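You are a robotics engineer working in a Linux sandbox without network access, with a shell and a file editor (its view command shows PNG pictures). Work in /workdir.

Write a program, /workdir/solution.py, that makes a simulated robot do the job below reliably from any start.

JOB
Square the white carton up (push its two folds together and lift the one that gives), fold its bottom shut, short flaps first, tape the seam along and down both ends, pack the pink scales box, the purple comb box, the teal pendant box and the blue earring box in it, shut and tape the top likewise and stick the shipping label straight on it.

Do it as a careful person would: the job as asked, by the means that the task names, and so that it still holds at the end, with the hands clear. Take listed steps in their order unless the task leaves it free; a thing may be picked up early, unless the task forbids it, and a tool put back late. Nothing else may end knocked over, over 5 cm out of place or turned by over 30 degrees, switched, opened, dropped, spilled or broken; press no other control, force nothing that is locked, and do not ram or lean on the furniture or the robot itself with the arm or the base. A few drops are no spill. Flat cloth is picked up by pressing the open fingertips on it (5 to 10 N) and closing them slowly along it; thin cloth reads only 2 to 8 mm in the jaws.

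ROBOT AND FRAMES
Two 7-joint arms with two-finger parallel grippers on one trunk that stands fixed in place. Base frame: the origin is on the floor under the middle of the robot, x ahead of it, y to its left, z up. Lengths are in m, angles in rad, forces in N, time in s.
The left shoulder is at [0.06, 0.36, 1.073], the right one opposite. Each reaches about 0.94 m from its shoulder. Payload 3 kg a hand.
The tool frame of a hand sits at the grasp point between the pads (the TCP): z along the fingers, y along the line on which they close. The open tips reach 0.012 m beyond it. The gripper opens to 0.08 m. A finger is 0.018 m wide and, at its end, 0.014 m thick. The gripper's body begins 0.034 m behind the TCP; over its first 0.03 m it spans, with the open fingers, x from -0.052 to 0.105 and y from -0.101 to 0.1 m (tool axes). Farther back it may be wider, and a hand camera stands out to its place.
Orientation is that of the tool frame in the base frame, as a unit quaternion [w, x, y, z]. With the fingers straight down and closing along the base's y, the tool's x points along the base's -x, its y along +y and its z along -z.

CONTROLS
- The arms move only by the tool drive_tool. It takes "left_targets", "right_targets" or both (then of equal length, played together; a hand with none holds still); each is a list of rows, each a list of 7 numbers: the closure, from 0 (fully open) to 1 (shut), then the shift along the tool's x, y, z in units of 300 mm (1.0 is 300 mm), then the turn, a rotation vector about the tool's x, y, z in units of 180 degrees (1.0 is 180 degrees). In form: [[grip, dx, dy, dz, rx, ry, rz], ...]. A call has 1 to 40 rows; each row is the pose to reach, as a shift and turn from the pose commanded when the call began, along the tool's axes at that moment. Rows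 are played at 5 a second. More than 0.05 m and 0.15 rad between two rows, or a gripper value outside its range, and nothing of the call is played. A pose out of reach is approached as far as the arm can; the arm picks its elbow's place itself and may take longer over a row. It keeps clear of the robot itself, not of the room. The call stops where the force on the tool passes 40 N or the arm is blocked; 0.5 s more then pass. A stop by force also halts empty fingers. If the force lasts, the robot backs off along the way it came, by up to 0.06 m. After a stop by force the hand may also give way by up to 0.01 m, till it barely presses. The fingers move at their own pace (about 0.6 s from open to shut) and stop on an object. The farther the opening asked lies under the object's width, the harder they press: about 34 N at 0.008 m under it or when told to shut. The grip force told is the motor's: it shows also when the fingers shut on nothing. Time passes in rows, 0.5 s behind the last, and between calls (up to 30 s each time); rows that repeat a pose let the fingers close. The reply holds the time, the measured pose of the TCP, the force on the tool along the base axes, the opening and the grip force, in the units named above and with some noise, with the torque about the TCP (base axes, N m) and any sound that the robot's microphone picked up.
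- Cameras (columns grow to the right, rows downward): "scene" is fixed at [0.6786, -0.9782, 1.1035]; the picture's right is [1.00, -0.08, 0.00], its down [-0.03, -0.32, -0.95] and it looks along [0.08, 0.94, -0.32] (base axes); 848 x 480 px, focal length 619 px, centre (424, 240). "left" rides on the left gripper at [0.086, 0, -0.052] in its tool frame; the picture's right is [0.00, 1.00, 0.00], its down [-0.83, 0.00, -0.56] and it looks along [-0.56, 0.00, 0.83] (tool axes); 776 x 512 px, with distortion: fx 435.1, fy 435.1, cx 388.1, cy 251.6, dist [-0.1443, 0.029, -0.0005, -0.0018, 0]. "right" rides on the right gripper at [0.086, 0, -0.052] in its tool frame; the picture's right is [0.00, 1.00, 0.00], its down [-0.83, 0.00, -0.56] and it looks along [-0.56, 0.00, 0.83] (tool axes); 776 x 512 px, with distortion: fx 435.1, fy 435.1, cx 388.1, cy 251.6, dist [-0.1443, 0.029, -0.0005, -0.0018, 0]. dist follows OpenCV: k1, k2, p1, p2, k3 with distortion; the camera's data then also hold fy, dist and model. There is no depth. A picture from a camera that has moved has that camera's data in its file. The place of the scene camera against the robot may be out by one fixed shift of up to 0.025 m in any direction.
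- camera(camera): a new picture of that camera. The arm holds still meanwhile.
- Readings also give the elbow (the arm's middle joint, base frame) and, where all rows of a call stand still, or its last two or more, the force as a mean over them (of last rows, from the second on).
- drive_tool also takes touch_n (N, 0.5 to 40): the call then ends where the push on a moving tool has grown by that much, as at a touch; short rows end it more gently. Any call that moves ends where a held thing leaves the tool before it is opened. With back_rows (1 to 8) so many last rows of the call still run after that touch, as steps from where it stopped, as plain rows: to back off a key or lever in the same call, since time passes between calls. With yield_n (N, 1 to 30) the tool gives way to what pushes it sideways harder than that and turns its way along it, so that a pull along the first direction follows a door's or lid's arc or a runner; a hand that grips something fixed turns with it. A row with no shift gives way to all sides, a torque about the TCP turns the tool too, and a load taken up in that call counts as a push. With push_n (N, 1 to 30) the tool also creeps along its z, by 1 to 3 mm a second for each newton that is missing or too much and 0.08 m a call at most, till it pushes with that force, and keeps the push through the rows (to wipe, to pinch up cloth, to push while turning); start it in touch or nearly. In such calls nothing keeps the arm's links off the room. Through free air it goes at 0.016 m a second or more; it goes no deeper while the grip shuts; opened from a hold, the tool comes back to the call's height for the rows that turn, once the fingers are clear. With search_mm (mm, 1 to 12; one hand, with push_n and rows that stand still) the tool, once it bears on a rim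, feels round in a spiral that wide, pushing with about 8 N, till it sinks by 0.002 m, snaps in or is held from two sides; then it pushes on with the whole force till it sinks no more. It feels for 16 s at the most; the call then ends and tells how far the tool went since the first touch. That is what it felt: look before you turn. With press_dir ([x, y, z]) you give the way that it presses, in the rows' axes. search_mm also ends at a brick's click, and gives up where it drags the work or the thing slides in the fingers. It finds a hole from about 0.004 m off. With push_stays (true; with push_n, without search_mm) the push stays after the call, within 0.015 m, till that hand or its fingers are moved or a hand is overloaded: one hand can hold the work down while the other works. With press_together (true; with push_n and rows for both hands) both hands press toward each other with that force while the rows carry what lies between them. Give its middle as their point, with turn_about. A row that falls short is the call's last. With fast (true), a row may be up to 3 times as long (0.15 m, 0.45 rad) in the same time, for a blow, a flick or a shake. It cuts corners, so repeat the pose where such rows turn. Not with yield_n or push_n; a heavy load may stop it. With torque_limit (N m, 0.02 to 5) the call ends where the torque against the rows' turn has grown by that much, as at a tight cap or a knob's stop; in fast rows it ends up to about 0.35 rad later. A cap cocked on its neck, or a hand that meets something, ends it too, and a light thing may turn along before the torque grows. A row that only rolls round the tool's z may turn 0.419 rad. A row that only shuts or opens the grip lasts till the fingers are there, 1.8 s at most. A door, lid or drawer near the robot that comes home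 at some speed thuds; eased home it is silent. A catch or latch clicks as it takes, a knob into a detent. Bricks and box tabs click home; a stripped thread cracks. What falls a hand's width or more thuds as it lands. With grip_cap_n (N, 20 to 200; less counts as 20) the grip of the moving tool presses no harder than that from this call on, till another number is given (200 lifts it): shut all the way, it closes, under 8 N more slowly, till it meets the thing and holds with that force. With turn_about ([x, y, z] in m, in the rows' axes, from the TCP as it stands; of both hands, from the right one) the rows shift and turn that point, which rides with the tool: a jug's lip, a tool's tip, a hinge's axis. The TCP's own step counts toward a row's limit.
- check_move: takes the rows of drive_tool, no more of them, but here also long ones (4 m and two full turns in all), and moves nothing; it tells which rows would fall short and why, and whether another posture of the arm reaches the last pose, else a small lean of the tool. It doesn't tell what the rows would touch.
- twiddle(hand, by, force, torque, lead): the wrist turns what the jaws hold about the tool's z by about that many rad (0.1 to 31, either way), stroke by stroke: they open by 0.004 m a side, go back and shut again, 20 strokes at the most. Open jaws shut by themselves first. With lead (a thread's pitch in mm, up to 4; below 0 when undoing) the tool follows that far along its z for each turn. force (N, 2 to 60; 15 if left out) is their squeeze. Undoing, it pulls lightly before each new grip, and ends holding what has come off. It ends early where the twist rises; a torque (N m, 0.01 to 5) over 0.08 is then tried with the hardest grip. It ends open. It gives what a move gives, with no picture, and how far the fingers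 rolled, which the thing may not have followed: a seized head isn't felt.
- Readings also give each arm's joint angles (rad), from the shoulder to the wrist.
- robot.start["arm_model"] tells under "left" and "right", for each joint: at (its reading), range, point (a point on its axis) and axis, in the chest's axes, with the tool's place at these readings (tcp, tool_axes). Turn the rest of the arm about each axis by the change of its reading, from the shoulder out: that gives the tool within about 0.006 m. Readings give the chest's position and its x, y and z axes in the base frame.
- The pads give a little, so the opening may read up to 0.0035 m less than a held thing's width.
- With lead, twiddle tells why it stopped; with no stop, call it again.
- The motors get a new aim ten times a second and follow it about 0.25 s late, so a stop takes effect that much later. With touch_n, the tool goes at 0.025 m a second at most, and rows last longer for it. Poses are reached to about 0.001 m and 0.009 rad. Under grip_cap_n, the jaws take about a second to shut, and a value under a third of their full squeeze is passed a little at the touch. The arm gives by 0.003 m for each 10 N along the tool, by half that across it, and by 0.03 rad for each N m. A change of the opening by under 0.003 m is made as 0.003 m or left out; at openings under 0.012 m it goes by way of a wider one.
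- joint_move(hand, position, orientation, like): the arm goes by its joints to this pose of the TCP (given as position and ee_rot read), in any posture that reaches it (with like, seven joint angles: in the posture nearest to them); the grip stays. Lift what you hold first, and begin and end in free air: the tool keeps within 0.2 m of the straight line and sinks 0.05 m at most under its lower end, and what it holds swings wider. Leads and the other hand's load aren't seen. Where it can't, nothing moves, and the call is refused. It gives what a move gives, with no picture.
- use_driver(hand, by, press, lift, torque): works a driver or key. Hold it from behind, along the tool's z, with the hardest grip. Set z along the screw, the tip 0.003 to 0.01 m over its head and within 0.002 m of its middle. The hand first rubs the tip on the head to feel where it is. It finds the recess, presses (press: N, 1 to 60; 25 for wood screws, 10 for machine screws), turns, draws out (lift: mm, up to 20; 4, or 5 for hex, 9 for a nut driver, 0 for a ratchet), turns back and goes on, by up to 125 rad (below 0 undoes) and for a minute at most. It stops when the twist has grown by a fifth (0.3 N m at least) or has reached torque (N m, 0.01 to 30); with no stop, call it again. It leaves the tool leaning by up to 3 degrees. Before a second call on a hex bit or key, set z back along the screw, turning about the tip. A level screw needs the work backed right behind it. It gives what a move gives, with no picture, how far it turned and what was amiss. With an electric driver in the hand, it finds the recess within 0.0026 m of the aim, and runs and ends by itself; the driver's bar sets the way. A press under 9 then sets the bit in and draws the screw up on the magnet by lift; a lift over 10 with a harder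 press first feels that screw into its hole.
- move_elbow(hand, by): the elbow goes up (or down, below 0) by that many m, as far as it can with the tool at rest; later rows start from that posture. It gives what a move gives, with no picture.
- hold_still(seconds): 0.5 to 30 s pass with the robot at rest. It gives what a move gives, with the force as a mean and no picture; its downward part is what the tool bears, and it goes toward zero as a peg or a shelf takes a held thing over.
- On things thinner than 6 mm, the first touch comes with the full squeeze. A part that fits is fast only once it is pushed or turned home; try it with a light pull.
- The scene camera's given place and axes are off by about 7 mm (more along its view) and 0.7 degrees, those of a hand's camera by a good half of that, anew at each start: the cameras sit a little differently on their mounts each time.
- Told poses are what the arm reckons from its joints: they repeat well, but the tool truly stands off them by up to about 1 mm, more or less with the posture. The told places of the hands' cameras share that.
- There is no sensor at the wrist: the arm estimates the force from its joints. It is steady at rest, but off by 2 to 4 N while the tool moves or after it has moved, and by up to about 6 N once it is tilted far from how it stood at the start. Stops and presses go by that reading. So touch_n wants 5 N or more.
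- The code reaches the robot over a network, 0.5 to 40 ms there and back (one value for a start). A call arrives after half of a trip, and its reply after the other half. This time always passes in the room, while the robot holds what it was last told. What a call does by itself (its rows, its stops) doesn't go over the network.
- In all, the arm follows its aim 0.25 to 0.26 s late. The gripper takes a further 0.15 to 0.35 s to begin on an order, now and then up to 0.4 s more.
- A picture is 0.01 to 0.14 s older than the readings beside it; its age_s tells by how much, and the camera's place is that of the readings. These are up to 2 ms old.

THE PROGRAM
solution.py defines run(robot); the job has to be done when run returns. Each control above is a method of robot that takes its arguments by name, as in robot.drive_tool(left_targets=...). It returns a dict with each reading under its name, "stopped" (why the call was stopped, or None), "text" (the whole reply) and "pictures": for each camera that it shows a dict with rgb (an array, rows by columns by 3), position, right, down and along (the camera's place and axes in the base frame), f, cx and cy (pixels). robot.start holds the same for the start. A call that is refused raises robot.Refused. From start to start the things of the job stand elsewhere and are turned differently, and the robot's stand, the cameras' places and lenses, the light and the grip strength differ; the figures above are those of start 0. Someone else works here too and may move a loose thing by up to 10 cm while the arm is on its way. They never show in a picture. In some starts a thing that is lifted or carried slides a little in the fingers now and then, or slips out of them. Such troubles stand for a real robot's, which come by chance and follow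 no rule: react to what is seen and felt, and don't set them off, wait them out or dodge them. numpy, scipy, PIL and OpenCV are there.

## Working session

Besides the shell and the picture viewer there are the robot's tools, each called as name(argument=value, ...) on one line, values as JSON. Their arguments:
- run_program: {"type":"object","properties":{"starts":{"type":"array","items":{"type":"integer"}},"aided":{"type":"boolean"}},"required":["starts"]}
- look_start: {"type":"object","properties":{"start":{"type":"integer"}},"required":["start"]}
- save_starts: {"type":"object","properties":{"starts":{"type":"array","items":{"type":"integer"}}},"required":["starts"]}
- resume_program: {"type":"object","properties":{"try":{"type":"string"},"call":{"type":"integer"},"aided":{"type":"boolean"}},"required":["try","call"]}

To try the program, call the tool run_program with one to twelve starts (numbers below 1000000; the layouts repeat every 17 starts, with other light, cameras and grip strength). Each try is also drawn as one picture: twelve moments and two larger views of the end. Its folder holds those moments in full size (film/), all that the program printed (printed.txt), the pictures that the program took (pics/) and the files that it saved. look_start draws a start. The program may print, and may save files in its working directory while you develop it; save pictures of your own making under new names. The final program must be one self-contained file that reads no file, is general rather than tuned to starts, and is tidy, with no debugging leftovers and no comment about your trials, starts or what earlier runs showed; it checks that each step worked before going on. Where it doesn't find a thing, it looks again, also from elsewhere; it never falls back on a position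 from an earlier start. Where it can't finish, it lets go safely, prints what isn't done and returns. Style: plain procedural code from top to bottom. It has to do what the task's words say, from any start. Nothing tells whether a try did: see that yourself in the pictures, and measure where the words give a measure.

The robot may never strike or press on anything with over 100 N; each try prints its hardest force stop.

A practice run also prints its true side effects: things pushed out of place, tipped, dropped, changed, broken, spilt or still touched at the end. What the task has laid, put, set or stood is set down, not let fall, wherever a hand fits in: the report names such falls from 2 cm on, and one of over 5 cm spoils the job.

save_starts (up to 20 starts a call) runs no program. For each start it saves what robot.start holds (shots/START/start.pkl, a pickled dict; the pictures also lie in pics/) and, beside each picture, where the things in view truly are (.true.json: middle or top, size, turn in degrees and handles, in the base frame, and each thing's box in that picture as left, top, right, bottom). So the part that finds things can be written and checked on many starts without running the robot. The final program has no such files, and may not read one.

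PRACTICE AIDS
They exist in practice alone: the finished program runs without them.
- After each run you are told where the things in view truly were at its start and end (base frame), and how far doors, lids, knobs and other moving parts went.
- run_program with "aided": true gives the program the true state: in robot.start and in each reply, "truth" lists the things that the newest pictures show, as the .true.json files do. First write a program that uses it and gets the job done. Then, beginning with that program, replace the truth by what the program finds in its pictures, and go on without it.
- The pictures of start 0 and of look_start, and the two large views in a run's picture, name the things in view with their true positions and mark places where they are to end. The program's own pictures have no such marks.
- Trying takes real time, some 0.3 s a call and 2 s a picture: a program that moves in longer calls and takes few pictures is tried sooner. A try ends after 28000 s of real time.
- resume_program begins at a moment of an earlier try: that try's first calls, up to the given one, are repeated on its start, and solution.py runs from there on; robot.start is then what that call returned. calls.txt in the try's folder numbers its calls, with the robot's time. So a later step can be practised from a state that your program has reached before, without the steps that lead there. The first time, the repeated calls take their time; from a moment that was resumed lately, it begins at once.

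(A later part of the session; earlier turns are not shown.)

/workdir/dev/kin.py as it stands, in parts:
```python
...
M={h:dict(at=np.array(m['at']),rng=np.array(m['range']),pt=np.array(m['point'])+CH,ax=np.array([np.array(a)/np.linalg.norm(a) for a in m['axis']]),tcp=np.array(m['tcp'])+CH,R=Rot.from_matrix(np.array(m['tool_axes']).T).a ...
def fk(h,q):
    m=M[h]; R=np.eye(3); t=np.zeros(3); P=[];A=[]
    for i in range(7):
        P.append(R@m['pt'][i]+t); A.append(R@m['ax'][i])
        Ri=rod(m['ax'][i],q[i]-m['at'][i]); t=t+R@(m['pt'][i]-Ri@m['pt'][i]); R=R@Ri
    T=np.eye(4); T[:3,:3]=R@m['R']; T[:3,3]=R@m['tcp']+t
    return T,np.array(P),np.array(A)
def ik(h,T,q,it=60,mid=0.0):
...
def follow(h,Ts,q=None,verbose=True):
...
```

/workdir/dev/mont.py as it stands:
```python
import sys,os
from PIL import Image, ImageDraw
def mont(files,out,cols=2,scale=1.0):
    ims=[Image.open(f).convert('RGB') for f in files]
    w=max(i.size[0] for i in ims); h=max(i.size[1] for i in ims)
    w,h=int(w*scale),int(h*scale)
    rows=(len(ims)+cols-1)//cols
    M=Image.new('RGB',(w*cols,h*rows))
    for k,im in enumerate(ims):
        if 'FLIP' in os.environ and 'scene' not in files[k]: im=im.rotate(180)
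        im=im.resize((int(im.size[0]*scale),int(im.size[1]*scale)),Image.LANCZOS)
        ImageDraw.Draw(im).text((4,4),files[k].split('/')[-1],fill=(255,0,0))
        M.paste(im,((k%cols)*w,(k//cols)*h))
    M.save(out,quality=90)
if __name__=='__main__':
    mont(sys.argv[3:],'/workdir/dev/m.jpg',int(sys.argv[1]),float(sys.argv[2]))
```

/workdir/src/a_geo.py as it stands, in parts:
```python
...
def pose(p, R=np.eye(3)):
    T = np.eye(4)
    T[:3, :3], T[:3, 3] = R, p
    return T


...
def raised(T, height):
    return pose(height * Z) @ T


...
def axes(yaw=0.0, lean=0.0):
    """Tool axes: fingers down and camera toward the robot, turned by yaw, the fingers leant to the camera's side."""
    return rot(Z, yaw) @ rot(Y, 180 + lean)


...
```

run_program(starts=[9,0,8], aided=true)

```text
start 9: the program ran to its end; ended at 503 s after 231 calls; force stops 0; side effects: parcel comb is still touched; picture: runs/051_start9/film.png
truly, at the start (base frame, m): white carton middle [0.725, -0.065, 0.742], turned -90.0 degrees; pink scales box middle [0.586, 0.123, 0.756], turned 176.0 degrees; white carton inside top [0.68, -0.065, 0.828], turned -90.0 degrees; purple comb box middle [0.718, 0.169, 0.752], turned 80.0 degrees; teal pendant box middle [0.59, 0.364, 0.754], turned -85.0 degrees; blue earring box middle [0.723, 0.354, 0.755], turned 147.0 degrees; shipping label middle [0.83, 0.17, 0.815], turned -90.0 degrees; white carton back bottom flap middle [0.631, -0.235, 0.752], turned to 0.0 degrees (shut 90.0, open 0.0); white carton right bottom flap middle [0.635, -0.27, 0.745], turned to -0.0 degrees (shut 90.0, open 0.0); white carton front bottom flap middle [0.631, -0.065, 0.742], turned to 0.0 degrees (shut 90.0, open 0.0); white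 carton left bottom flap middle [0.635, -0.03, 0.749], turned to 0.0 degrees (shut 90.0, open 0.0); white carton back wall middle [0.725, -0.235, 0.752], turned to 178.0 degrees (shut 90.0, open 0.0); white carton right wall middle [0.725, -0.271, 0.745], turned to 2.0 degrees (shut 90.0, open 0.0); white carton left wall middle [0.725, -0.03, 0.749], turned to 2.0 degrees (shut 90.0, open 0.0); white carton back top flap middle [0.819, -0.235, 0.752], turned to 0.0 degrees (shut 90.0, open 0.0); white carton right top flap middle [0.815, -0.27, 0.745], turned to -0.0 degrees (shut 90.0, open 0.0)
truly, at the end (base frame, m): white carton middle [0.643, -0.063, 0.792], turned 0.0 degrees; pink scales box middle [0.645, -0.153, 0.76], turned -89.0 degrees; purple comb box middle [0.643, -0.146, 0.877], turned -90.0 degrees; teal pendant box middle [0.59, 0.364, 0.754], turned -85.0 degrees; blue earring box middle [0.723, 0.354, 0.755], turned 147.0 degrees; white carton front top flap middle [0.643, -0.063, 0.886], turned to 1.2 degrees (shut 90.0, open 0.0); white carton back top flap middle [0.643, -0.236, 0.887], turned to 0.4 degrees (shut 90.0, open 0.0); white carton left top flap middle [0.522, -0.149, 0.883], turned to 0.0 degrees (shut 90.0, open 0.0); white carton right top flap middle [0.765, -0.149, 0.883], turned to 0.0 degrees (shut 90.0, open 0.0); white carton front bottom flap middle [0.643, -0.106, 0.742], turned to 89.6 degrees (shut 90.0, open 0.0); white carton back wall middle [0.643, -0.236, 0.793], turned to 90.2 degrees (shut 90.0, open 0.0); white carton left wall middle [0.522, -0.149, 0.793], turned to 89.8 degrees (shut 90.0, open 0.0); white carton right wall middle [0.765, -0.15, 0.793], turned to 89.8 degrees (shut 90.0, open 0.0); white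 carton back bottom flap middle [0.643, -0.193, 0.742], turned to 89.6 degrees (shut 90.0, open 0.0); white carton left bottom flap middle [0.565, -0.15, 0.746], turned to 89.7 degrees (shut 90.0, open 0.0); white carton right bottom flap middle [0.722, -0.15, 0.746], turned to 89.7 degrees (shut 90.0, open 0.0)
truly, parts that move: white carton back bottom flap turns from 90 (shut) to 0 (open) degrees: 0 at the start, 0 to 89.7 on the way, 89.6 at the end; white carton right bottom flap turns from 90 (shut) to 0 (open) degrees: -0 at the start, -0 to 155.6 on the way, 89.7 at the end; white carton front bottom flap turns from 90 (shut) to 0 (open) degrees: 0 at the start, 0 to 89.7 on the way, 89.6 at the end; white carton left bottom flap turns from 90 (shut) to 0 (open) degrees: 0 at the start, 0 to 157.4 on the way, 89.7 at the end; white carton back wall turns from 90 (shut) to 0 (open) degrees: 178 at the start, 45 to 178 on the way, 90.2 at the end; white carton right wall turns from 90 (shut) to 0 (open) degrees: 2 at the start, 2 to 135 on the way, 89.8 at the end; white carton left wall turns from 90 (shut) to 0 (open) degrees: 2 at the start, 2 to 135 on the way, 89.8 at the end; white carton back top flap turns from 90 (shut) to 0 (open) degrees: 0 at the start, -0.2 to 0.7 on the way, 0.4 at the end
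TROUBLE pack the boxes the hand does not fit into the carton

start 0: the program ran to its end; ended at 12 s after 10 calls; force stops 0; side effects: none; picture: runs/051_start0/film.png
truly, at the start (base frame, m): white carton middle [0.72, -0.217, 0.742], turned -93.0 degrees; pink scales box middle [0.696, -0.006, 0.756], turned -88.0 degrees; white carton inside top [0.676, -0.215, 0.828], turned -93.0 degrees; purple comb box middle [0.782, 0.021, 0.752], turned -83.0 degrees; teal pendant box middle [0.607, 0.011, 0.754], turned -93.0 degrees; blue earring box middle [0.684, 0.168, 0.755], turned 101.0 degrees; shipping label middle [0.897, 0.11, 0.815], turned -62.0 degrees; white carton front bottom flap middle [0.627, -0.213, 0.742], turned to 0.0 degrees (shut 90.0, open 0.0); white carton left bottom flap middle [0.632, -0.178, 0.749], turned to 0.0 degrees (shut 90.0, open 0.0); white carton back bottom flap middle [0.619, -0.382, 0.752], turned to 0.0 degrees (shut 90.0, open 0.0); white carton right bottom flap middle [0.621, -0.418, 0.745], turned to -0.0 degrees (shut 90.0, open 0.0); white carton left wall middle [0.722, -0.182, 0.749], turned to 2.0 degrees (shut 90.0, open 0.0); white carton back wall middle [0.713, -0.387, 0.752], turned to 178.0 degrees (shut 90.0, open 0.0); white carton right wall middle [0.711, -0.422, 0.745], turned to 2.0 degrees (shut 90.0, open 0.0); white carton left top flap middle [0.812, -0.186, 0.749], turned to 0.0 degrees (shut 90.0, open 0.0); white carton front top flap middle [0.814, -0.221, 0.742], turned to 0.0 degrees (shut 90.0, open 0.0)
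truly, at the end (base frame, m): white carton middle [0.72, -0.217, 0.742], turned -93.0 degrees; pink scales box middle [0.696, -0.006, 0.756], turned -88.0 degrees; white carton inside top [0.676, -0.215, 0.828], turned -93.0 degrees; purple comb box middle [0.782, 0.021, 0.752], turned -83.0 degrees; teal pendant box middle [0.607, 0.011, 0.754], turned -93.0 degrees; blue earring box middle [0.684, 0.168, 0.755], turned 101.0 degrees; shipping label middle [0.897, 0.11, 0.815], turned -62.0 degrees; white carton front bottom flap middle [0.627, -0.213, 0.742], turned to 0.0 degrees (shut 90.0, open 0.0); white carton left bottom flap middle [0.632, -0.178, 0.749], turned to 0.0 degrees (shut 90.0, open 0.0); white carton back bottom flap middle [0.619, -0.382, 0.752], turned to 0.0 degrees (shut 90.0, open 0.0); white carton left wall middle [0.722, -0.182, 0.749], turned to 2.0 degrees (shut 90.0, open 0.0); white carton back wall middle [0.713, -0.387, 0.752], turned to 178.0 degrees (shut 90.0, open 0.0); white carton right bottom flap middle [0.621, -0.418, 0.745], turned to -0.0 degrees (shut 90.0, open 0.0); white carton right wall middle [0.711, -0.422, 0.745], turned to 2.0 degrees (shut 90.0, open 0.0); white carton left top flap middle [0.812, -0.186, 0.749], turned to 0.0 degrees (shut 90.0, open 0.0); white carton front top flap middle [0.814, -0.221, 0.742], turned to 0.0 degrees (shut 90.0, open 0.0)
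truly, parts that move: white carton front bottom flap turns from 90 (shut) to 0 (open) degrees: 0 at the start, 0 to 0 on the way, 0 at the end; white carton left bottom flap turns from 90 (shut) to 0 (open) degrees: 0 at the start, 0 to 0 on the way, 0 at the end; white carton back bottom flap turns from 90 (shut) to 0 (open) degrees: 0 at the start, 0 to 0 on the way, 0 at the end; white carton right bottom flap turns from 90 (shut) to 0 (open) degrees: -0 at the start, -0 to -0 on the way, -0 at the end; white carton left wall turns from 90 (shut) to 0 (open) degrees: 2 at the start, 2 to 2 on the way, 2 at the end; white carton back wall turns from 90 (shut) to 0 (open) degrees: 178 at the start, 178 to 178 on the way, 178 at the end; white carton right wall turns from 90 (shut) to 0 (open) degrees: 2 at the start, 2 to 2 on the way, 2 at the end; white carton left top flap turns from 90 (shut) to 0 (open) degrees: 0 at the start, 0 to 0 on the way, 0 at the end
TROUBLE square the carton up there is no room to take the pink box

start 8: the program ran to its end; ended at 16 s after 12 calls; force stops 0; side effects: none; picture: runs/051_start8/film.png
truly, at the start (base frame, m): white carton middle [0.718, -0.184, 0.742], turned -95.0 degrees; pink scales box middle [0.653, 0.148, 0.756], turned -100.0 degrees; white carton inside top [0.673, -0.18, 0.828], turned -95.0 degrees; purple comb box middle [0.625, 0.032, 0.752], turned 15.0 degrees; teal pendant box middle [0.729, 0.29, 0.754], turned 44.0 degrees; blue earring box middle [0.768, 0.16, 0.755], turned -94.0 degrees; shipping label middle [0.75, 0.044, 0.815], turned -97.0 degrees; label feeder middle [0.775, 0.041, 0.777], turned -97.0 degrees; white carton left bottom flap middle [0.631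, -0.141, 0.749], turned to 0.0 degrees (shut 90.0, open 0.0); white carton front bottom flap middle [0.624, -0.175, 0.742], turned to 0.0 degrees (shut 90.0, open 0.0); white carton back bottom flap middle [0.609, -0.345, 0.752], turned to 0.0 degrees (shut 90.0, open 0.0); white carton right bottom flap middle [0.61, -0.38, 0.745], turned to -0.0 degrees (shut 90.0, open 0.0); white carton left wall middle [0.721, -0.149, 0.749], turned to 2.0 degrees (shut 90.0, open 0.0); white carton back wall middle [0.703, -0.353, 0.752], turned to 178.0 degrees (shut 90.0, open 0.0); white carton right wall middle [0.7, -0.388, 0.745], turned to 2.0 degrees (shut 90.0, open 0.0)
truly, at the end (base frame, m): pink scales box middle [0.653, 0.148, 0.756], turned -100.0 degrees; white carton inside top [0.673, -0.18, 0.828], turned -95.0 degrees; purple comb box middle [0.625, 0.032, 0.752], turned 15.0 degrees; teal pendant box middle [0.729, 0.29, 0.754], turned 44.0 degrees; blue earring box middle [0.768, 0.16, 0.755], turned -94.0 degrees; shipping label middle [0.75, 0.044, 0.815], turned -97.0 degrees; white carton left wall middle [0.721, -0.149, 0.749], turned to 2.0 degrees (shut 90.0, open 0.0); white carton left bottom flap middle [0.631, -0.141, 0.749], turned to 0.0 degrees (shut 90.0, open 0.0); label feeder middle [0.775, 0.041, 0.777], turned -97.0 degrees; white carton left top flap middle [0.81, -0.157, 0.749], turned to 0.0 degrees (shut 90.0, open 0.0); white carton front bottom flap middle [0.624, -0.175, 0.742], turned to 0.0 degrees (shut 90.0, open 0.0); white carton front top flap middle [0.811, -0.192, 0.742], turned to 0.0 degrees (shut 90.0, open 0.0); white carton back wall middle [0.703, -0.353, 0.752], turned to 178.0 degrees (shut 90.0, open 0.0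); white carton back bottom flap middle [0.609, -0.345, 0.752], turned to 0.0 degrees (shut 90.0, open 0.0); white carton back top flap middle [0.796, -0.361, 0.752], turned to 0.0 degrees (shut 90.0, open 0.0); white carton right bottom flap middle [0.61, -0.38, 0.745], turned to -0.0 degrees (shut 90.0, open 0.0)
truly, parts that move: white carton left bottom flap turns from 90 (shut) to 0 (open) degrees: 0 at the start, 0 to 0 on the way, 0 at the end; white carton front bottom flap turns from 90 (shut) to 0 (open) degrees: 0 at the start, 0 to 0 on the way, 0 at the end; white carton back bottom flap turns from 90 (shut) to 0 (open) degrees: 0 at the start, 0 to 0 on the way, 0 at the end; white carton right bottom flap turns from 90 (shut) to 0 (open) degrees: -0 at the start, -0 to -0 on the way, -0 at the end; white carton left wall turns from 90 (shut) to 0 (open) degrees: 2 at the start, 2 to 2 on the way, 2 at the end; white carton back wall turns from 90 (shut) to 0 (open) degrees: 178 at the start, 178 to 178 on the way, 178 at the end; white carton right wall turns from 90 (shut) to 0 (open) degrees: 2 at the start, 2 to 2 on the way, 2 at the end; white carton right top flap turns from 90 (shut) to 0 (open) degrees: -0 at the start, -0 to -0 on the way, -0 at the end
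TROUBLE square the carton up the arm stopped: a pose is out of reach
```

```bash
cd /workdir; grep -v "pic v" runs/051_start9/log.txt | cut -c1-170 | sed -n '/STEP 3/,$p' | grep -v "carry_carton:7[6-9]\|locate_carton\|= gun"; tail -22 runs/051_start8/log.txt | cut -c1-250 | grep -v pic | head -8; d=runs/051_start9; python3 dev/mont.py 3 0.7 $d/v*seam_taped.png $d/v*stow*png $d/v*trouble.png
```

```text
#### STEP 3 tape the bottom at call 80 t177 real 162
     = C[.637 -.06 .876] y-178.0 t90 Bb=45 fb=46 ft=2 lw=90 rb=87
   see carton True 0.55 [ 0.6382 -0.1474] 1.8  0.6s
85 t180 take_gun/grip:168 r[640, -428, 931] F[0, -3, 0] w50
86 t186 locate/travel:182 r[715, -476, 981] F[0, 0, 0] w50
87 t187 travel/settle:176 r[716, -476, 980] F[0, 0, 0] w50
   see gun True 0.91 [ 0.7352 -0.4767] 2.7 err [ 2 -1  0] 1 0.4s
89 t190 hover/travel:182 r[736, -493, 889] F[0, 1, 2] w50
   see gun True 0.66 [ 0.7342 -0.4773] 3.1 err [ 1 -1  0] 1 0.5s
91 t192 hover/travel:182 r[686, -498, 824] F[1, 0, 3] w50
92 t193 travel/settle:176 r[685, -496, 823] F[1, 0, 3] w50
   see gun True 0.87 [ 0.7319 -0.4771] 2.5 err [-1 -1  0] 1 0.6s
94 t197 tape_seam/take_gun:873 r[685, -496, 769] F[0, 0, 2] w50
95 t198 take_gun/grip:168 r[685, -496, 769] F[-1, 0, 1] w22
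96 t201 tape_seam/take_gun:876 r[684, -496, 918] F[1, 0, -3] w22
97 t207 tape_seam:984 r[654, -453, 979] F[0, -1, -4] w22
98 t208 lay_tape/grip:168 l[640, 133, 930] F[-3, 4, -1] w64
99 t215 lay_tape/travel:182 l[572, -150, 1034] F[-1, 1, -1] w64
100 t218 tape_seam/lay_tape:911 l[572, -150, 952] F[0, 3, 10] w64
     = C[.637 -.06 .876] y-178.0 t90 Bb=80 fb=81 lw=90 rb=89
101 t220 tape_seam/lay_tape:912 l[572, -150, 946] F[-2, 2, 11] w63
     = C[.637 -.061 .876] y-178.0 t90 Bb=87 fb=87 lw=90 rb=90
102 t225 tape_seam/lay_tape:929 r[763, -294, 1166] F[0, -2, -3] w22
     = C[.637 -.061 .876] y-178.0 t90 Bb=87 fb=88 lw=90 rb=90; gun[.789 -.293 1.121] y1.0 t90
103 t226 lay_tape/roll:917 r[804, -142, 1150] F[0, -1, -4] w22
     = C[.637 -.061 .876] y-178.0 t90 Bb=88 fb=88 lw=90 rb=90; gun[.825 -.141 1.103] y8.0 t90
104 t227 lay_tape/settle:176 r[805, -143, 1149] F[0, -1, -3] w22
105 t229 lay_tape/roll:917 r[805, -142, 1074] F[1, -1, -4] w22
106 t232 bear/roll:917 r[791, -144, 1074] F[4, -3, -5] w22 heard: rip
     = C[.637 -.061 .876] y-178.0 t90 Bb=88 fb=89 lw=90 rb=90; gun[.812 -.143 1.028] y2.0 t90
107 t233 bear/roll:917 r[789, -144, 1075] F[5, -2, -4] w22
     = C[.637 -.06 .876] y-178.0 t90 Bb=88 fb=89 lw=90 rb=90; gun[.811 -.143 1.028] y2.0 t90
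108 t234 bear/roll:917 r[787, -144, 1075] F[6, -2, -3] w22
     = C[.636 -.06 .876] y-178.0 t90 Bb=88 fb=89 lw=90 rb=90; gun[.809 -.143 1.028] y3.0 t90
109 t238 lay_tape/roll:917 r[786, -143, 1123] F[3, -2, -2] w22 heard: rip, rip
110 t240 tape_seam/lay_tape:936 r[736, -145, 1134] F[0, -2, 3] w22
     = C[.636 -.06 .876] y-178.0 t90 Bb=89 fb=89 lw=90 rb=90; gun[.765 -.144 1.092] y2.0 t90
111 t241 bear/roll:917 r[734, -145, 1134] F[1, -3, 2] w22
     = C[.636 -.06 .876] y-178.0 t90 Bb=90 fb=90 lw=90 rb=90; gun[.764 -.144 1.091] y2.0 t90
112 t244 lay_tape/roll:917 r[693, -146, 1134] F[1, -2, 3] w22 heard: rip, rip
113 t247 tape_seam/lay_tape:940 l[571, 10, 994] F[0, 0, -1] w64
114 t248 lay_tape/grip:168 l[571, 10, 994] F[0, 0, -1] w80
115 t252 tape_seam/lay_tape:942 l[637, -86, 955] F[-2, 2, -1] w80
116 t255 tape_seam/lay_tape:943 l[636, -86, 944] F[-3, 2, 15] w80
117 t261 lay_tape/roll:917 r[556, -151, 1116] F[1, -3, 1] w22 heard: rip, rip, rip, rip
118 t262 bear/roll:917 r[556, -151, 1116] F[1, -3, 1] w22
119 t266 lay_tape/roll:917 r[475, -154, 1105] F[1, -2, 3] w22 heard: rip, rip
120 t267 bear/roll:917 r[475, -154, 1105] F[1, -2, 3] w22
121 t270 lay_tape/roll:917 r[397, -156, 1092] F[-2, -2, -2] w22 heard: rip
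122 t276 tape_seam/lay_tape:949 r[366, -158, 1062] F[0, -2, -2] w22
123 t278 bear/roll:917 r[368, -158, 1057] F[-4, -2, -3] w22 heard: rip
     = C[.637 -.06 .876] y-178.0 t90 Bb=90 fb=90 lw=90 rb=90; gun[.418 -.156 1.043] y2.0 t90
124 t279 bear/roll:917 r[369, -158, 1057] F[-5, -3, -2] w22
125 t283 lay_tape/roll:917 r[369, -157, 1005] F[-3, -3, -3] w22 heard: rip, rip
126 t285 lay_tape/roll:917 r[396, -156, 1030] F[-1, -2, -3] w22
127 t286 lay_tape/roll:917 r[410, -156, 1039] F[-3, -3, -2] w22 heard: snap
128 t295 tape_seam/lay_tape:956 r[438, -355, 1172] F[0, -2, -4] w22
129 t300 tape_seam:986 r[656, -455, 980] F[-1, 0, -2] w22
130 t306 tape_seam/put_gun_back:885 r[686, -498, 869] F[0, 0, -2] w22
131 t308 tape_seam/put_gun_back:886 r[686, -498, 795] F[-1, -1, -4] w22
132 t311 tape_seam/put_gun_back:887 r[686, -498, 769] F[-1, -1, -2] w22 TOUCH
133 t313 put_gun_back/grip:168 r[686, -498, 769] F[0, 0, 0] w50
134 t314 tape_seam/put_gun_back:890 r[687, -496, 968] F[0, -1, 1] w50
     = C[.638 -.06 .876] y-178.0 t90 Bb=90 fb=90 lw=90 rb=90
135 t319 park/travel:182 l[580, 221, 1086] F[0, 1, 0] w80
136 t320 travel/settle:176 l[580, 220, 1080] F[0, 1, 1] w80
   see carton True 0.58 [ 0.64   -0.1468] 2.3  0.8s
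141 t334 seam_taped/travel:182 l[521, -152, 1099] F[1, 2, 0] w80
142 t335 travel/settle:176 l[520, -151, 1100] F[0, 2, -1] w80
144 t339 park/travel:182 l[581, 221, 1080] F[0, 0, 1] w80
#### STEP 4 turn the carton over at call 144 t339 real 347
   see carton True 0.56 [ 0.6398 -0.1466] 2.3  0.7s
149 t346 carry_carton/grip:168 l[641, 133, 930] F[-3, 4, 1] w30 r[641, -427, 930] F[0, -3, 0] w30
     = C[.638 -.06 .877] y-178.0 t90 Bb=90 fb=90 lw=90 rb=90
     = C[.699 -.061 .866] y155.0 t90 Bb=90 fb=90 lw=90 rb=90
     = C[.7 -.061 .864] y169.0 t90 Bb=90 fb=90 lw=90 rb=90
     = C[.699 -.061 .864] y-90.0 t90 Bb=90 fb=90 lw=90 rb=90
     = C[.699 -.061 .864] y-90.0 t90 Bb=90 fb=90 rb=90
   see carton True 0.58 [ 0.6977 -0.1448] 0.4  0.6s
161 t368 carry_carton/grip:168 l[700, 133, 929] F[-4, 4, 0] w70 r[700, -427, 930] F[1, -2, 0] w70
     = C[.699 -.059 .864] y-54.0 t90 Bb=90 fb=90 rb=90
     = C[.7 -.059 .864] y-90.0 t90 Bb=90 fb=90 rb=90
     = C[.643 -.061 .794] y0.0 t89 Bb=90 fb=90 rb=90
     = C[.644 -.061 .792] y0.0 t89 Bb=90 fb=90 rb=90
     = C[.644 -.061 .792] y0.0 t90 Bb=90 fb=90 rb=90
#### STEP 5 pack the boxes at call 169 t387 real 395
     = C[.644 -.061 .792] y0.0 t90 Bb=90 fb=90 lw=90
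   see carton True 0.63 [ 0.6428 -0.1458] 0.3  0.6s
175 t397 park/travel:182 r[580, -480, 1080] F[0, 0, 0] w70
176 t403 locate/travel:182 l[587, 182, 980] F[1, 0, 1] w70
     = C[.644 -.061 .792] y0.0 t90 fb=90 lw=90
   see pink True 0.99 [0.6079 0.1817] -4.5 err [2 0 0] -0 0.2s
   see purple True 1.00 [0.7204 0.1679] -100.6 err [ 2 -1  0] -1 0.2s
   see teal True 1.00 [0.5918 0.3639] -86.0 err [2 0 0] -1 0.2s
   see blue True 0.73 [0.7244 0.3549] -32.4 err [1 1 0] 1 0.2s
178 t404 pick_box/grip:168 l[587, 182, 980] F[1, 0, 1] w70
179 t407 hover/travel:182 l[636, 179, 801] F[0, 0, 0] w70
     = C[.644 -.061 .792] y0.0 t90 Bb=90 fb=90 lw=90
     = C[.644 -.061 .792] y0.0 t90 Bb=90 lw=90
   see pink True 0.81 [0.6067 0.1832] -4.5 err [1 1 0] -0 0.2s
181 t408 pack_boxes/pick_box:604 l[634, 181, 792] F[1, 0, 0] w70
182 t410 pack_boxes/pick_box:605 l[634, 181, 757] F[0, 0, 0] w70
183 t412 pick_box/grip:168 l[634, 181, 757] F[0, 0, 0] w54
184 t417 stow_box/travel:182 l[643, -117, 966] F[0, 0, -1] w54
     = pink[.643 -.146 .965] y-89.0 t0
185 t425 pack_boxes/stow_box:620 l[643, -118, 783] F[0, 0, 0] w54
     = pink[.643 -.147 .782] y-89.0 t0
186 t428 pack_boxes/stow_box:622 l[644, -122, 766] F[-1, 2, -2] w54 the left forearm leant on something, up to 25 N
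     = C[.643 -.062 .796] y-1.0 t90 Bb=90 lt=4 lw=90; pink[.644 -.151 .766] y-89.0 t1
187 t429 stow_box/grip:168 l[644, -123, 767] F[-1, 2, 1] w66 the left forearm leant on something, up to 27 N
     = C[.643 -.062 .796] y-1.0 t90 Bb=90 lt=3 lw=90; pink[.644 -.152 .762] y-89.0 t1
188 t432 pack_boxes/stow_box:624 l[643, -117, 966] F[0, 0, 0] w66 the left forearm leant on something, up to 26 N
     = C[.644 -.062 .794] y0.0 t90 Bb=90 lw=90; pink[.645 -.152 .76] y-89.0 t0
     = C[.644 -.062 .794] y0.0 t90 fb=90 lb=90 lw=90
   see pink True 0.97 [ 0.6451 -0.1501] 90.8 err [0 2 0] -0 0.2s
190 t436 locate/travel:182 l[701, 168, 980] F[2, 1, -1] w66
     = C[.644 -.062 .794] y0.0 t90 fb=90
     = C[.644 -.062 .794] y0.0 t90 fb=90 lw=90
   see purple True 0.94 [0.7199 0.1689] -101.1 err [2 0 0] -1 0.2s
   see teal False 0.39 [0.5918 0.3639] -86.0 err [2 0 0] -1 0.2s
   see blue True 0.99 [0.7255 0.355 ] -33.2 err [3 1 0] -0 0.2s
192 t439 drag_box/grip:168 l[701, 168, 980] F[2, 1, -1] w21
193 t441 hover/travel:182 l[720, 169, 816] F[0, 1, 0] w21
     = C[.644 -.062 .794] y0.0 t90 Bb=90 fb=90 lw=90
     = C[.644 -.062 .794] y0.0 t90 Bb=90 lw=90
   see purple True 0.93 [0.719  0.1697] -100.5 err [1 1 0] -1 0.3s
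195 t443 pick_box/drag_box:569 l[718, 170, 786] F[0, 0, 1] w21
196 t445 pick_box/drag_box:570 l[719, 170, 776] F[1, 1, 2] w21 TOUCH
197 t448 pick_box/drag_box:572 l[659, 169, 776] F[2, 2, 7] w21
     = purple[.659 .168 .752] y79.0 t0
198 t449 pick_box/drag_box:574 l[658, 170, 823] F[1, 1, 0] w21
     = purple[.658 .169 .752] y79.0 t0
199 t451 locate/travel:182 l[639, 170, 980] F[0, 1, 0] w21
     = C[.644 -.062 .794] y0.0 t90 fb=90 lw=90
   see purple True 0.95 [0.6599 0.1688] -101.3 err [2 0 0] -0 0.2s
201 t453 pick_box/grip:168 l[639, 170, 980] F[0, 1, 0] w66
202 t458 hover/travel:182 l[654, 141, 801] F[-1, 1, 0] w66
     = C[.644 -.062 .794] y0.0 t90 Bb=90 fb=90 lw=90
   see purple True 0.87 [0.6585 0.1706] -100.8 err [0 2 0] 0 0.3s
204 t459 pack_boxes/pick_box:604 l[653, 142, 791] F[0, 1, 0] w66
205 t461 pack_boxes/pick_box:605 l[653, 143, 756] F[0, 0, 0] w66
206 t463 pick_box/grip:168 l[653, 143, 756] F[0, 0, 1] w49
207 t466 stow_box/travel:182 l[650, 59, 964] F[1, 1, 1] w39 heard: thud stopped in row 15 (left hand): the held thing left the tool; the commanded pose is now the measure
     = purple[.643 .072 .752] y164.0 t0
208 t467 pack_boxes/grip:168 l[650, 58, 964] F[1, 1, 1] w70
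209 t470 locate/travel:182 l[630, 58, 980] F[0, 0, 0] w70
     = C[.644 -.062 .794] y0.0 t90 Bb=90 lw=90
   see purple True 0.94 [0.6462 0.0723] -15.5 err [3 0 0] 1 0.2s
   see teal False 0.35 [0.5918 0.3639] -86.0 err [2 0 0] -1 0.2s
   see blue True 1.00 [0.7258 0.3551] -31.6 err [3 1 0] 1 0.2s
211 t471 pick_box/grip:168 l[630, 58, 980] F[0, 0, 0] w66
212 t474 hover/travel:182 l[674, 65, 801] F[0, 1, 0] w66
     = C[.644 -.062 .794] y0.0 t90 Bb=90 fb=90 lw=90
   see purple True 0.93 [0.6428 0.0735] -15.6 err [0 1 0] 0 0.2s
214 t475 pack_boxes/pick_box:604 l[670, 67, 791] F[0, 1, 1] w66
215 t478 pack_boxes/pick_box:605 l[670, 66, 757] F[1, 1, 0] w66 the left forearm leant on something, up to 5 N
     = C[.644 -.061 .792] y0.0 t90 Bb=90 fb=90 ft=3 lw=90; pink[.645 -.151 .76] y-89.0 t0
216 t479 pick_box/grip:168 l[670, 66, 756] F[1, 0, 2] w49 the left forearm leant on something, up to 6 N
     = C[.644 -.061 .792] y0.0 t90 Bb=90 fb=90 ft=4 lw=90; purple[.643 .073 .752] y165.0 t0
217 t482 stow_box/travel:182 l[665, 31, 966] F[0, 1, 0] w29 heard: thud stopped in row 9 (left hand): the held thing left the tool; the commanded pose is now the measured
     = C[.644 -.062 .794] y0.0 t90 Bb=90 fb=90 lw=90; pink[.645 -.152 .76] y-89.0 t0; purple[.648 .051 .752] y-165.0 t0
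218 t483 pack_boxes/grip:168 l[665, 31, 965] F[0, 2, 0] w70
219 t485 locate/travel:182 l[645, 31, 980] F[-1, 1, 0] w70
     = C[.644 -.062 .794] y0.0 t90 Bb=90 lw=90
   see purple True 0.99 [0.6499 0.052 ] 15.1 err [2 1 0] 0 0.2s
   see teal False 0.00 [0.5918 0.3639] -86.0 err [2 0 0] -1 0.1s
   see blue True 0.83 [0.729  0.3564] 57.1 err [6 2 0] 0 0.2s
221 t486 pick_box/grip:168 l[645, 31, 980] F[1, 1, 0] w66
222 t489 hover/travel:182 l[677, 60, 800] F[1, 0, 0] w66
     = C[.644 -.062 .794] y0.0 t90 Bb=90 fb=90 lw=90
   see purple True 0.84 [0.6467 0.0526] 15.8 err [-1  2  0] 1 0.2s
224 t490 pack_boxes/pick_box:604 l[674, 60, 791] F[0, 0, -1] w66
225 t492 pack_boxes/pick_box:605 l[674, 61, 757] F[0, 1, 0] w66 the left forearm leant on something, up to 8 N
     = C[.644 -.061 .792] y0.0 t90 Bb=90 fb=90 ft=6 lw=90; pink[.645 -.151 .76] y-89.0 t0
226 t494 pick_box/grip:168 l[674, 61, 756] F[0, 1, 1] w49 the left forearm leant on something, up to 7 N
     = C[.644 -.062 .793] y0.0 t90 Bb=90 fb=90 ft=6 lw=90; pink[.645 -.152 .76] y-89.0 t0; purple[.646 .052 .752] y-164.0 t0
227 t498 stow_box/travel:182 l[642, -118, 964] F[0, 1, -1] w49 the left forearm leant on something, up to 5 N
     = C[.643 -.063 .794] y0.0 t90 Bb=90 fb=90 lw=90; pink[.645 -.153 .76] y-89.0 t0; purple[.642 -.147 .96] y-90.0 t0
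228 t503 pack_boxes/stow_box:620 l[643, -117, 881] F[0, 0, 1] w49 TOUCH
     = C[.643 -.063 .792] y0.0 t90 Bb=90 fb=90 lw=90; purple[.643 -.146 .877] y-90.0 t1
TROUBLE the hand does not fit into the carton [('pack_boxes', 637), ('stow_box', 621)]
8, 0.03, 1.093, -0.246]
right_elbow: [0.128, -0.3691, 1.3919]
left joints allow a turn about the tool's z of: [5.585, -0.175]
chest position: [0.0, 0.0, 1.0728]
chest axes: [[1.0, 0.0, -0.0001], [0.0, 1.0, 0.0001], [0.0001, -0.0001, 1.0]]
stopped in row 20 (left hand): the force on the tool changed by as much as was asked; the commanded pose now lies on the row's line, as far along as the tool got
     = C[.643 -.063 .792] y0.0 t90 Bb=90 fb=90 lb=90 lw=90
     = C[.643 -.063 .792] y0.0 t90 Bb=90 fb=90 lb=90 lw=90 rb=90
   see label True 0.78 [0.7515 0.0439] -7.2 err [1 0 0] -0 2.4s
   see pink True 0.93 [0.6558 0.1474] 80.1 err [ 3 -1  0] 0 0.4s
   see purple True 0.73 [0.6265 0.0327] 15.2 err [1 1 0] 0 0.4s
   see teal True 1.00 [0.7302 0.2901] 43.8 err [1 0 0] -0 0.4s
   see blue True 0.86 [0.7718 0.1603] 87.8 err [4 0 0] 2 0.3s
#### STEP 1 square the carton up at call 6 t4 real 16
8 t13 lay_out/grip:168 l[620, 120, 1080] F[0, -1, 0] w50 r[620, -260, 1080] F[-1, 0, -2] w50
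9 t16 lay_out/travel:182 l[714, -90, 960] F[-1, -1, 0] w50 left hand out of reach, approached as far as the arm can: row 13 (row 13: the arm would meet the other arm; short by 0.024 m and 0.122 rad)
```

View /workdir/dev/m.jpg

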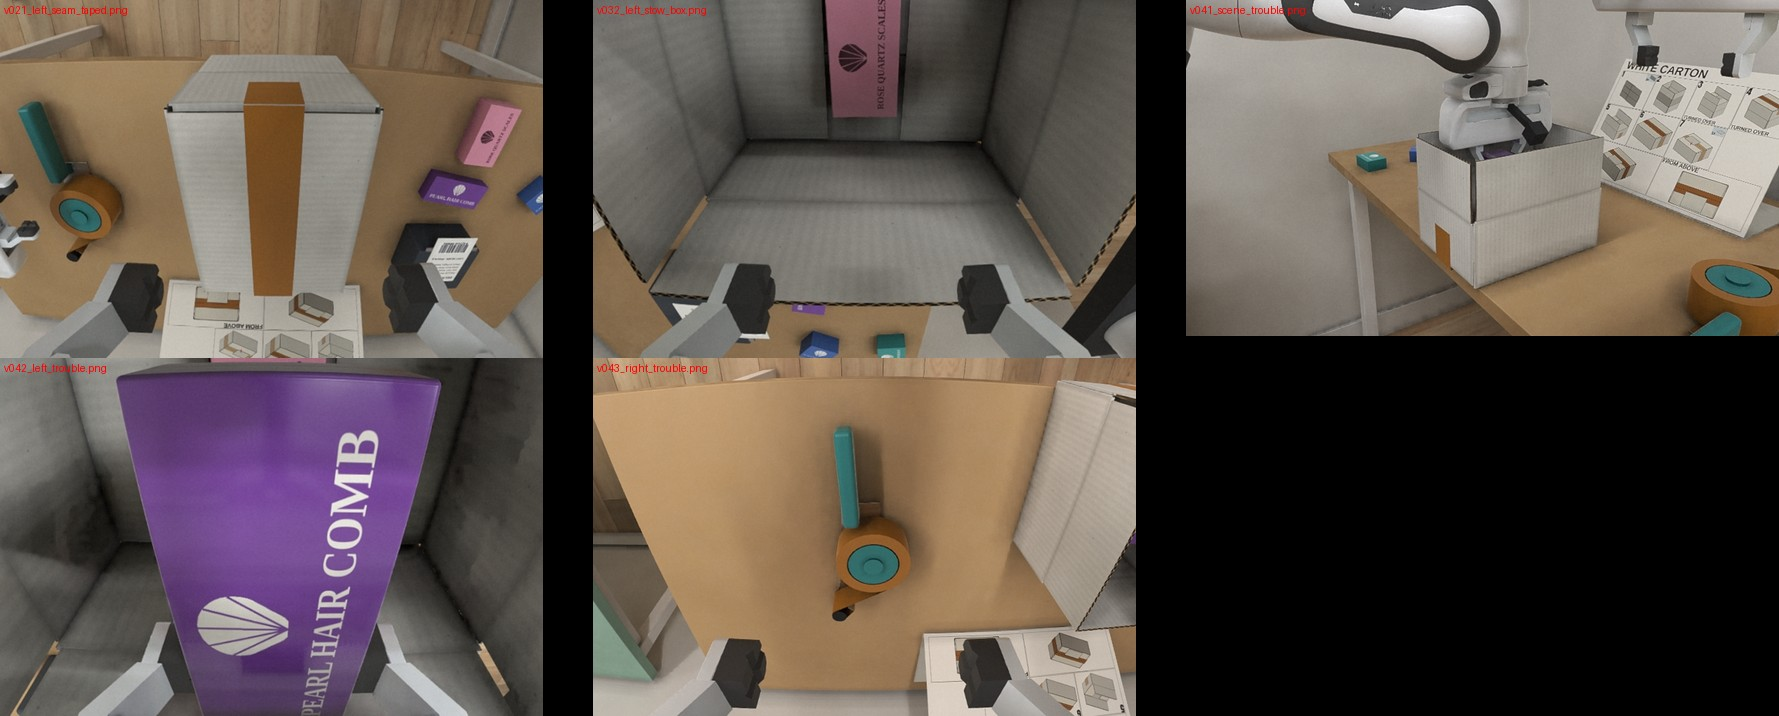

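```bash
cd /workdir && grep -c "leant" runs/03[5-9]*/log.txt runs/04[0-3]*/log.txt; grep -h "leant" runs/03[5-9]*/log.txt | cut -c1-220 | head; grep -n "grip_cap\|def pack" -A0 dev/s5.py dev/s6.py | cut -c1-220; cd dev; cat > t1.py <<'E'
from vt import *
import kin
for name,p,yaw in (("+1",(.645,-.119,.765),90),("-1",(.645,-.175,.765),-90),("-1",(.635,-.165,.765),-90),("-1",(.62,-.15,.765),-90),("pick",(.67,.06,.757),0)):
    T=pose(p,axes(yaw)); q=kin.M['left']['at']
    import io,contextlib
    q,e=kin.follow('left',[pose([.6,.1,1.0],axes(yaw/2)),raised(T,.2),T],verbose=False)[-1]
    best=None
    for q3 in np.linspace(-1.5,1.5,31):
        q0=q.copy(); q0[2]=q3; q1,e=kin.ik('left',T,q0,80)
        if e<1e-3:
            F,P,A=kin.fk('left',q1)
            el=P[3]-A[3]*((P[3]-P[2])@A[3])
            if best is None or el[2]>best[0][2]: best=(el,q1,P,A)
    el,q1,P,A=best; print(name,p,'elbow',el.round(3),q1.round(2),'j5 axis',A[4].round(2),'j6',P[5].round(3),A[5].round(2))
E
python3 t1.py
```

```text
runs/035_start9/log.txt:0
runs/036_start9/log.txt:0
runs/037_start9/log.txt:0
runs/038_start9/log.txt:0
runs/039_start9/log.txt:0
runs/040_start9/log.txt:0
runs/041_start9/log.txt:0
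runs/042_start9/log.txt:0
runs/043_start9/log.txt:0
dev/s5.py:5:def pack(K, name, c, side, yc, floor, at_yaw):
--
dev/s5.py:18:    grip(left=0, grip_cap_n=20); st("grip", ["left"])
+1 (0.645, -0.119, 0.765) elbow [0.275 0.123 1.141] [ 0.93  1.12 -0.37  1.16  0.41  0.93  2.08] j5 axis [-0.7   0.39  0.6 ] j6 [ 0.568 -0.076  0.972] [ 0.48  0.88 -0.  ]
-1 (0.645, -0.175, 0.765) elbow [0.3   0.139 1.078] [ 0.75  1.3  -0.01  0.76  0.01  1.08 -0.83] j5 axis [-0.66  0.59  0.47] j6 [ 0.58  -0.116  0.972] [0.67 0.74 0.  ]
-1 (0.635, -0.165, 0.765) elbow [0.297 0.139 1.113] [ 0.76  1.19 -0.03  0.96  0.03  0.99 -0.84] j5 axis [-0.63  0.56  0.55] j6 [ 0.569 -0.107  0.972] [0.66 0.75 0.  ]
-1 (0.62, -0.15, 0.765) elbow [0.294 0.145 1.147] [ 0.74  1.09 -0.01  1.16  0.01  0.9  -0.84] j5 axis [-0.58  0.52  0.62] j6 [ 0.555 -0.091  0.972] [0.67 0.74 0.  ]
pick (0.67, 0.06, 0.757) elbow [0.322 0.229 1.218] [ 0.47  0.85 -0.01  1.63  0.01  0.65  0.45] j5 axis [-0.55  0.26  0.79] j6 [0.591 0.098 0.964] [0.43 0.9  0.  ]
```

```bash
cd /workdir && cat dev/s5.py | cut -c1-230; grep -i "pink\|down\|set" runs/036*/log.txt | cut -c1-200 | head -24; grep -n "def st" -A8 dev/dbg.py | cut -c1-260
```

```text
def yawed(p, yaw, lean=0):
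    return pose(p, rot(Z, yaw) @ DOWN @ rot(Y, lean))
def swing(a, b, ya, yb, la=0, lb=0, n=8):
    return [yawed(np.asarray(a) + s * (np.asarray(b) - a), ya + s * (yb - ya), la + s * (lb - la)) for s in np.linspace(0, 1, n + 1)[1:]]
def pack(K, name, c, side, yc, floor, at_yaw):
    """side=+1: TCP on the carton's +y side; yc: where the box's middle is to be."""
    move(left=swing(S["cmd"]["left"][:3, 3], [c[0], c[1], 0.98], at_yaw, 0)); at_yaw = 0
    last = None
    for z in (0.86, 0.81, 0.81):
        t = truth("look", "left")[name]; log(t)
        c = np.array(t["centre"]); L, W, Hh = t["size"]
        yaw = (t["yaw"] + 90 + 20) % 180 - 90 - 20
        off = side * (side * 0.028 - yc)            # TCP is this far from the middle, away from the camera
        p = c + rot(Z, yaw) @ [off, 0, 0]; p[2] = 0.74 + Hh - 0.006
        move(left=swing(S["cmd"]["left"][:3, 3], [p[0], p[1], z], at_yaw, yaw, n=4)); at_yaw = yaw
    grip(left=min(0.08, W + 0.016))
    move(left=yawed(p, yaw), step=0.005, hold=2, touch_n=6); st("at", ["left"])
    grip(left=0, grip_cap_n=20); st("grip", ["left"])
    move(left=yawed([p[0], p[1], 0.98], yaw), hold=3); st("up", ["left"])
    q = (K @ [0, side * 0.028, 0, 1])[:3]; q[2] = 0.98
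    move(left=swing([p[0], p[1], 0.98], q, yaw, side * 90), hold=2); st("over", ["left"]); log(S["r"]["left_joint angles"]); truth("over")
    q[2] = floor + Hh - 0.006
    move(left=yawed(q + [0, 0, 0.008], side * 90), step=0.015, hold=2); st("in", ["left"]); log(S["r"]["left_joint angles"]); truth("in"); truth("in", "left")
    move(left=yawed(q + [0, 0, 0.001], side * 90), step=0.003, hold=2); st("down", ["left"])
    grip(left=W + 0.012)
    q[2] = 0.98; move(left=yawed(q, side * 90), step=0.02); T = truth("out", "left")
    log(T.get(name))
    return side * 90
{'name': 'pink scales box', 'centre': [0.586, 0.123, 0.756], 'size': [0.1, 0.055, 0.032], 'yaw': 176.0, 'tilt': 0, 'foot_top_z': [0.74, 0.772]}
{'name': 'pink scales box', 'centre': [0.586, 0.123, 0.756], 'size': [0.1, 0.055, 0.032], 'yaw': 176.0, 'tilt': 0, 'foot_top_z': [0.74, 0.772]}
{'name': 'pink scales box', 'centre': [0.586, 0.123, 0.756], 'size': [0.1, 0.055, 0.032], 'yaw': 176.0, 'tilt': 0, 'foot_top_z': [0.74, 0.772]}
{'name': 'pink scales box', 'centre': [0.586, 0.123, 0.756], 'size': [0.1, 0.055, 0.032], 'yaw': 176.0, 'tilt': 0, 'foot_top_z': [0.74, 0.772]}
{'name': 'pink scales box', 'centre': [0.606, 0.172, 0.756], 'size': [0.1, 0.055, 0.032], 'yaw': 175.0, 'tilt': 0, 'foot_top_z': [0.74, 0.772]}
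down t362 | l [0.6489, -0.1758, 0.7749] F [0.4, 0.4, -2.2] w 0.0542
{'name': 'pink scales box', 'centre': [0.649, -0.154, 0.76], 'size': [0.1, 0.055, 0.032], 'yaw': 89.0, 'tilt': 0, 'foot_top_z': [0.744, 0.776]}
down t397 | l [0.6487, -0.1741, 0.7985] F [1.1, 0.6, 1.2] w 0.0008
down t433 | l [0.6484, -0.1179, 0.8269] F [0.0, 0.3, 0.1] w 0.0490
down t467 | l [0.6484, -0.1733, 0.8286] F [0.6, 0.4, 0.7] w 0.0490
17:def st(tag="", hands=HANDS):
18-    r = S["r"]
19-    log(tag, "t%.0f" % r["t"], *["| %s %s F %s w %.4f" % (h[0], r[h + "_position"], r[h + "_contact_force"], r[h + "_grip_width"]) for h in hands], *[l[:150] for l in r["text"].split("\n") if not l.startswith(("left_", "right_", "chest", "t:", "left joints"
20-X, Y, Z = np.eye(3)
21-TRACE = open("trace.pkl", "wb")
22-def trace():
23-    pickle.dump({k: v for k, v in S.items() if k not in ("robot", "r")} | {"t": S["r"]["t"], "at": [S["r"][h + "_position"] for h in HANDS]}, TRACE); TRACE.flush()
24-    if S["r"]["stopped"] and "as much as was asked" not in S["r"]["text"]:
25-        log("   STOP", [l[:170] for l in S["r"]["text"].split("\n") if "stopped" in l or "reach" in l])
```

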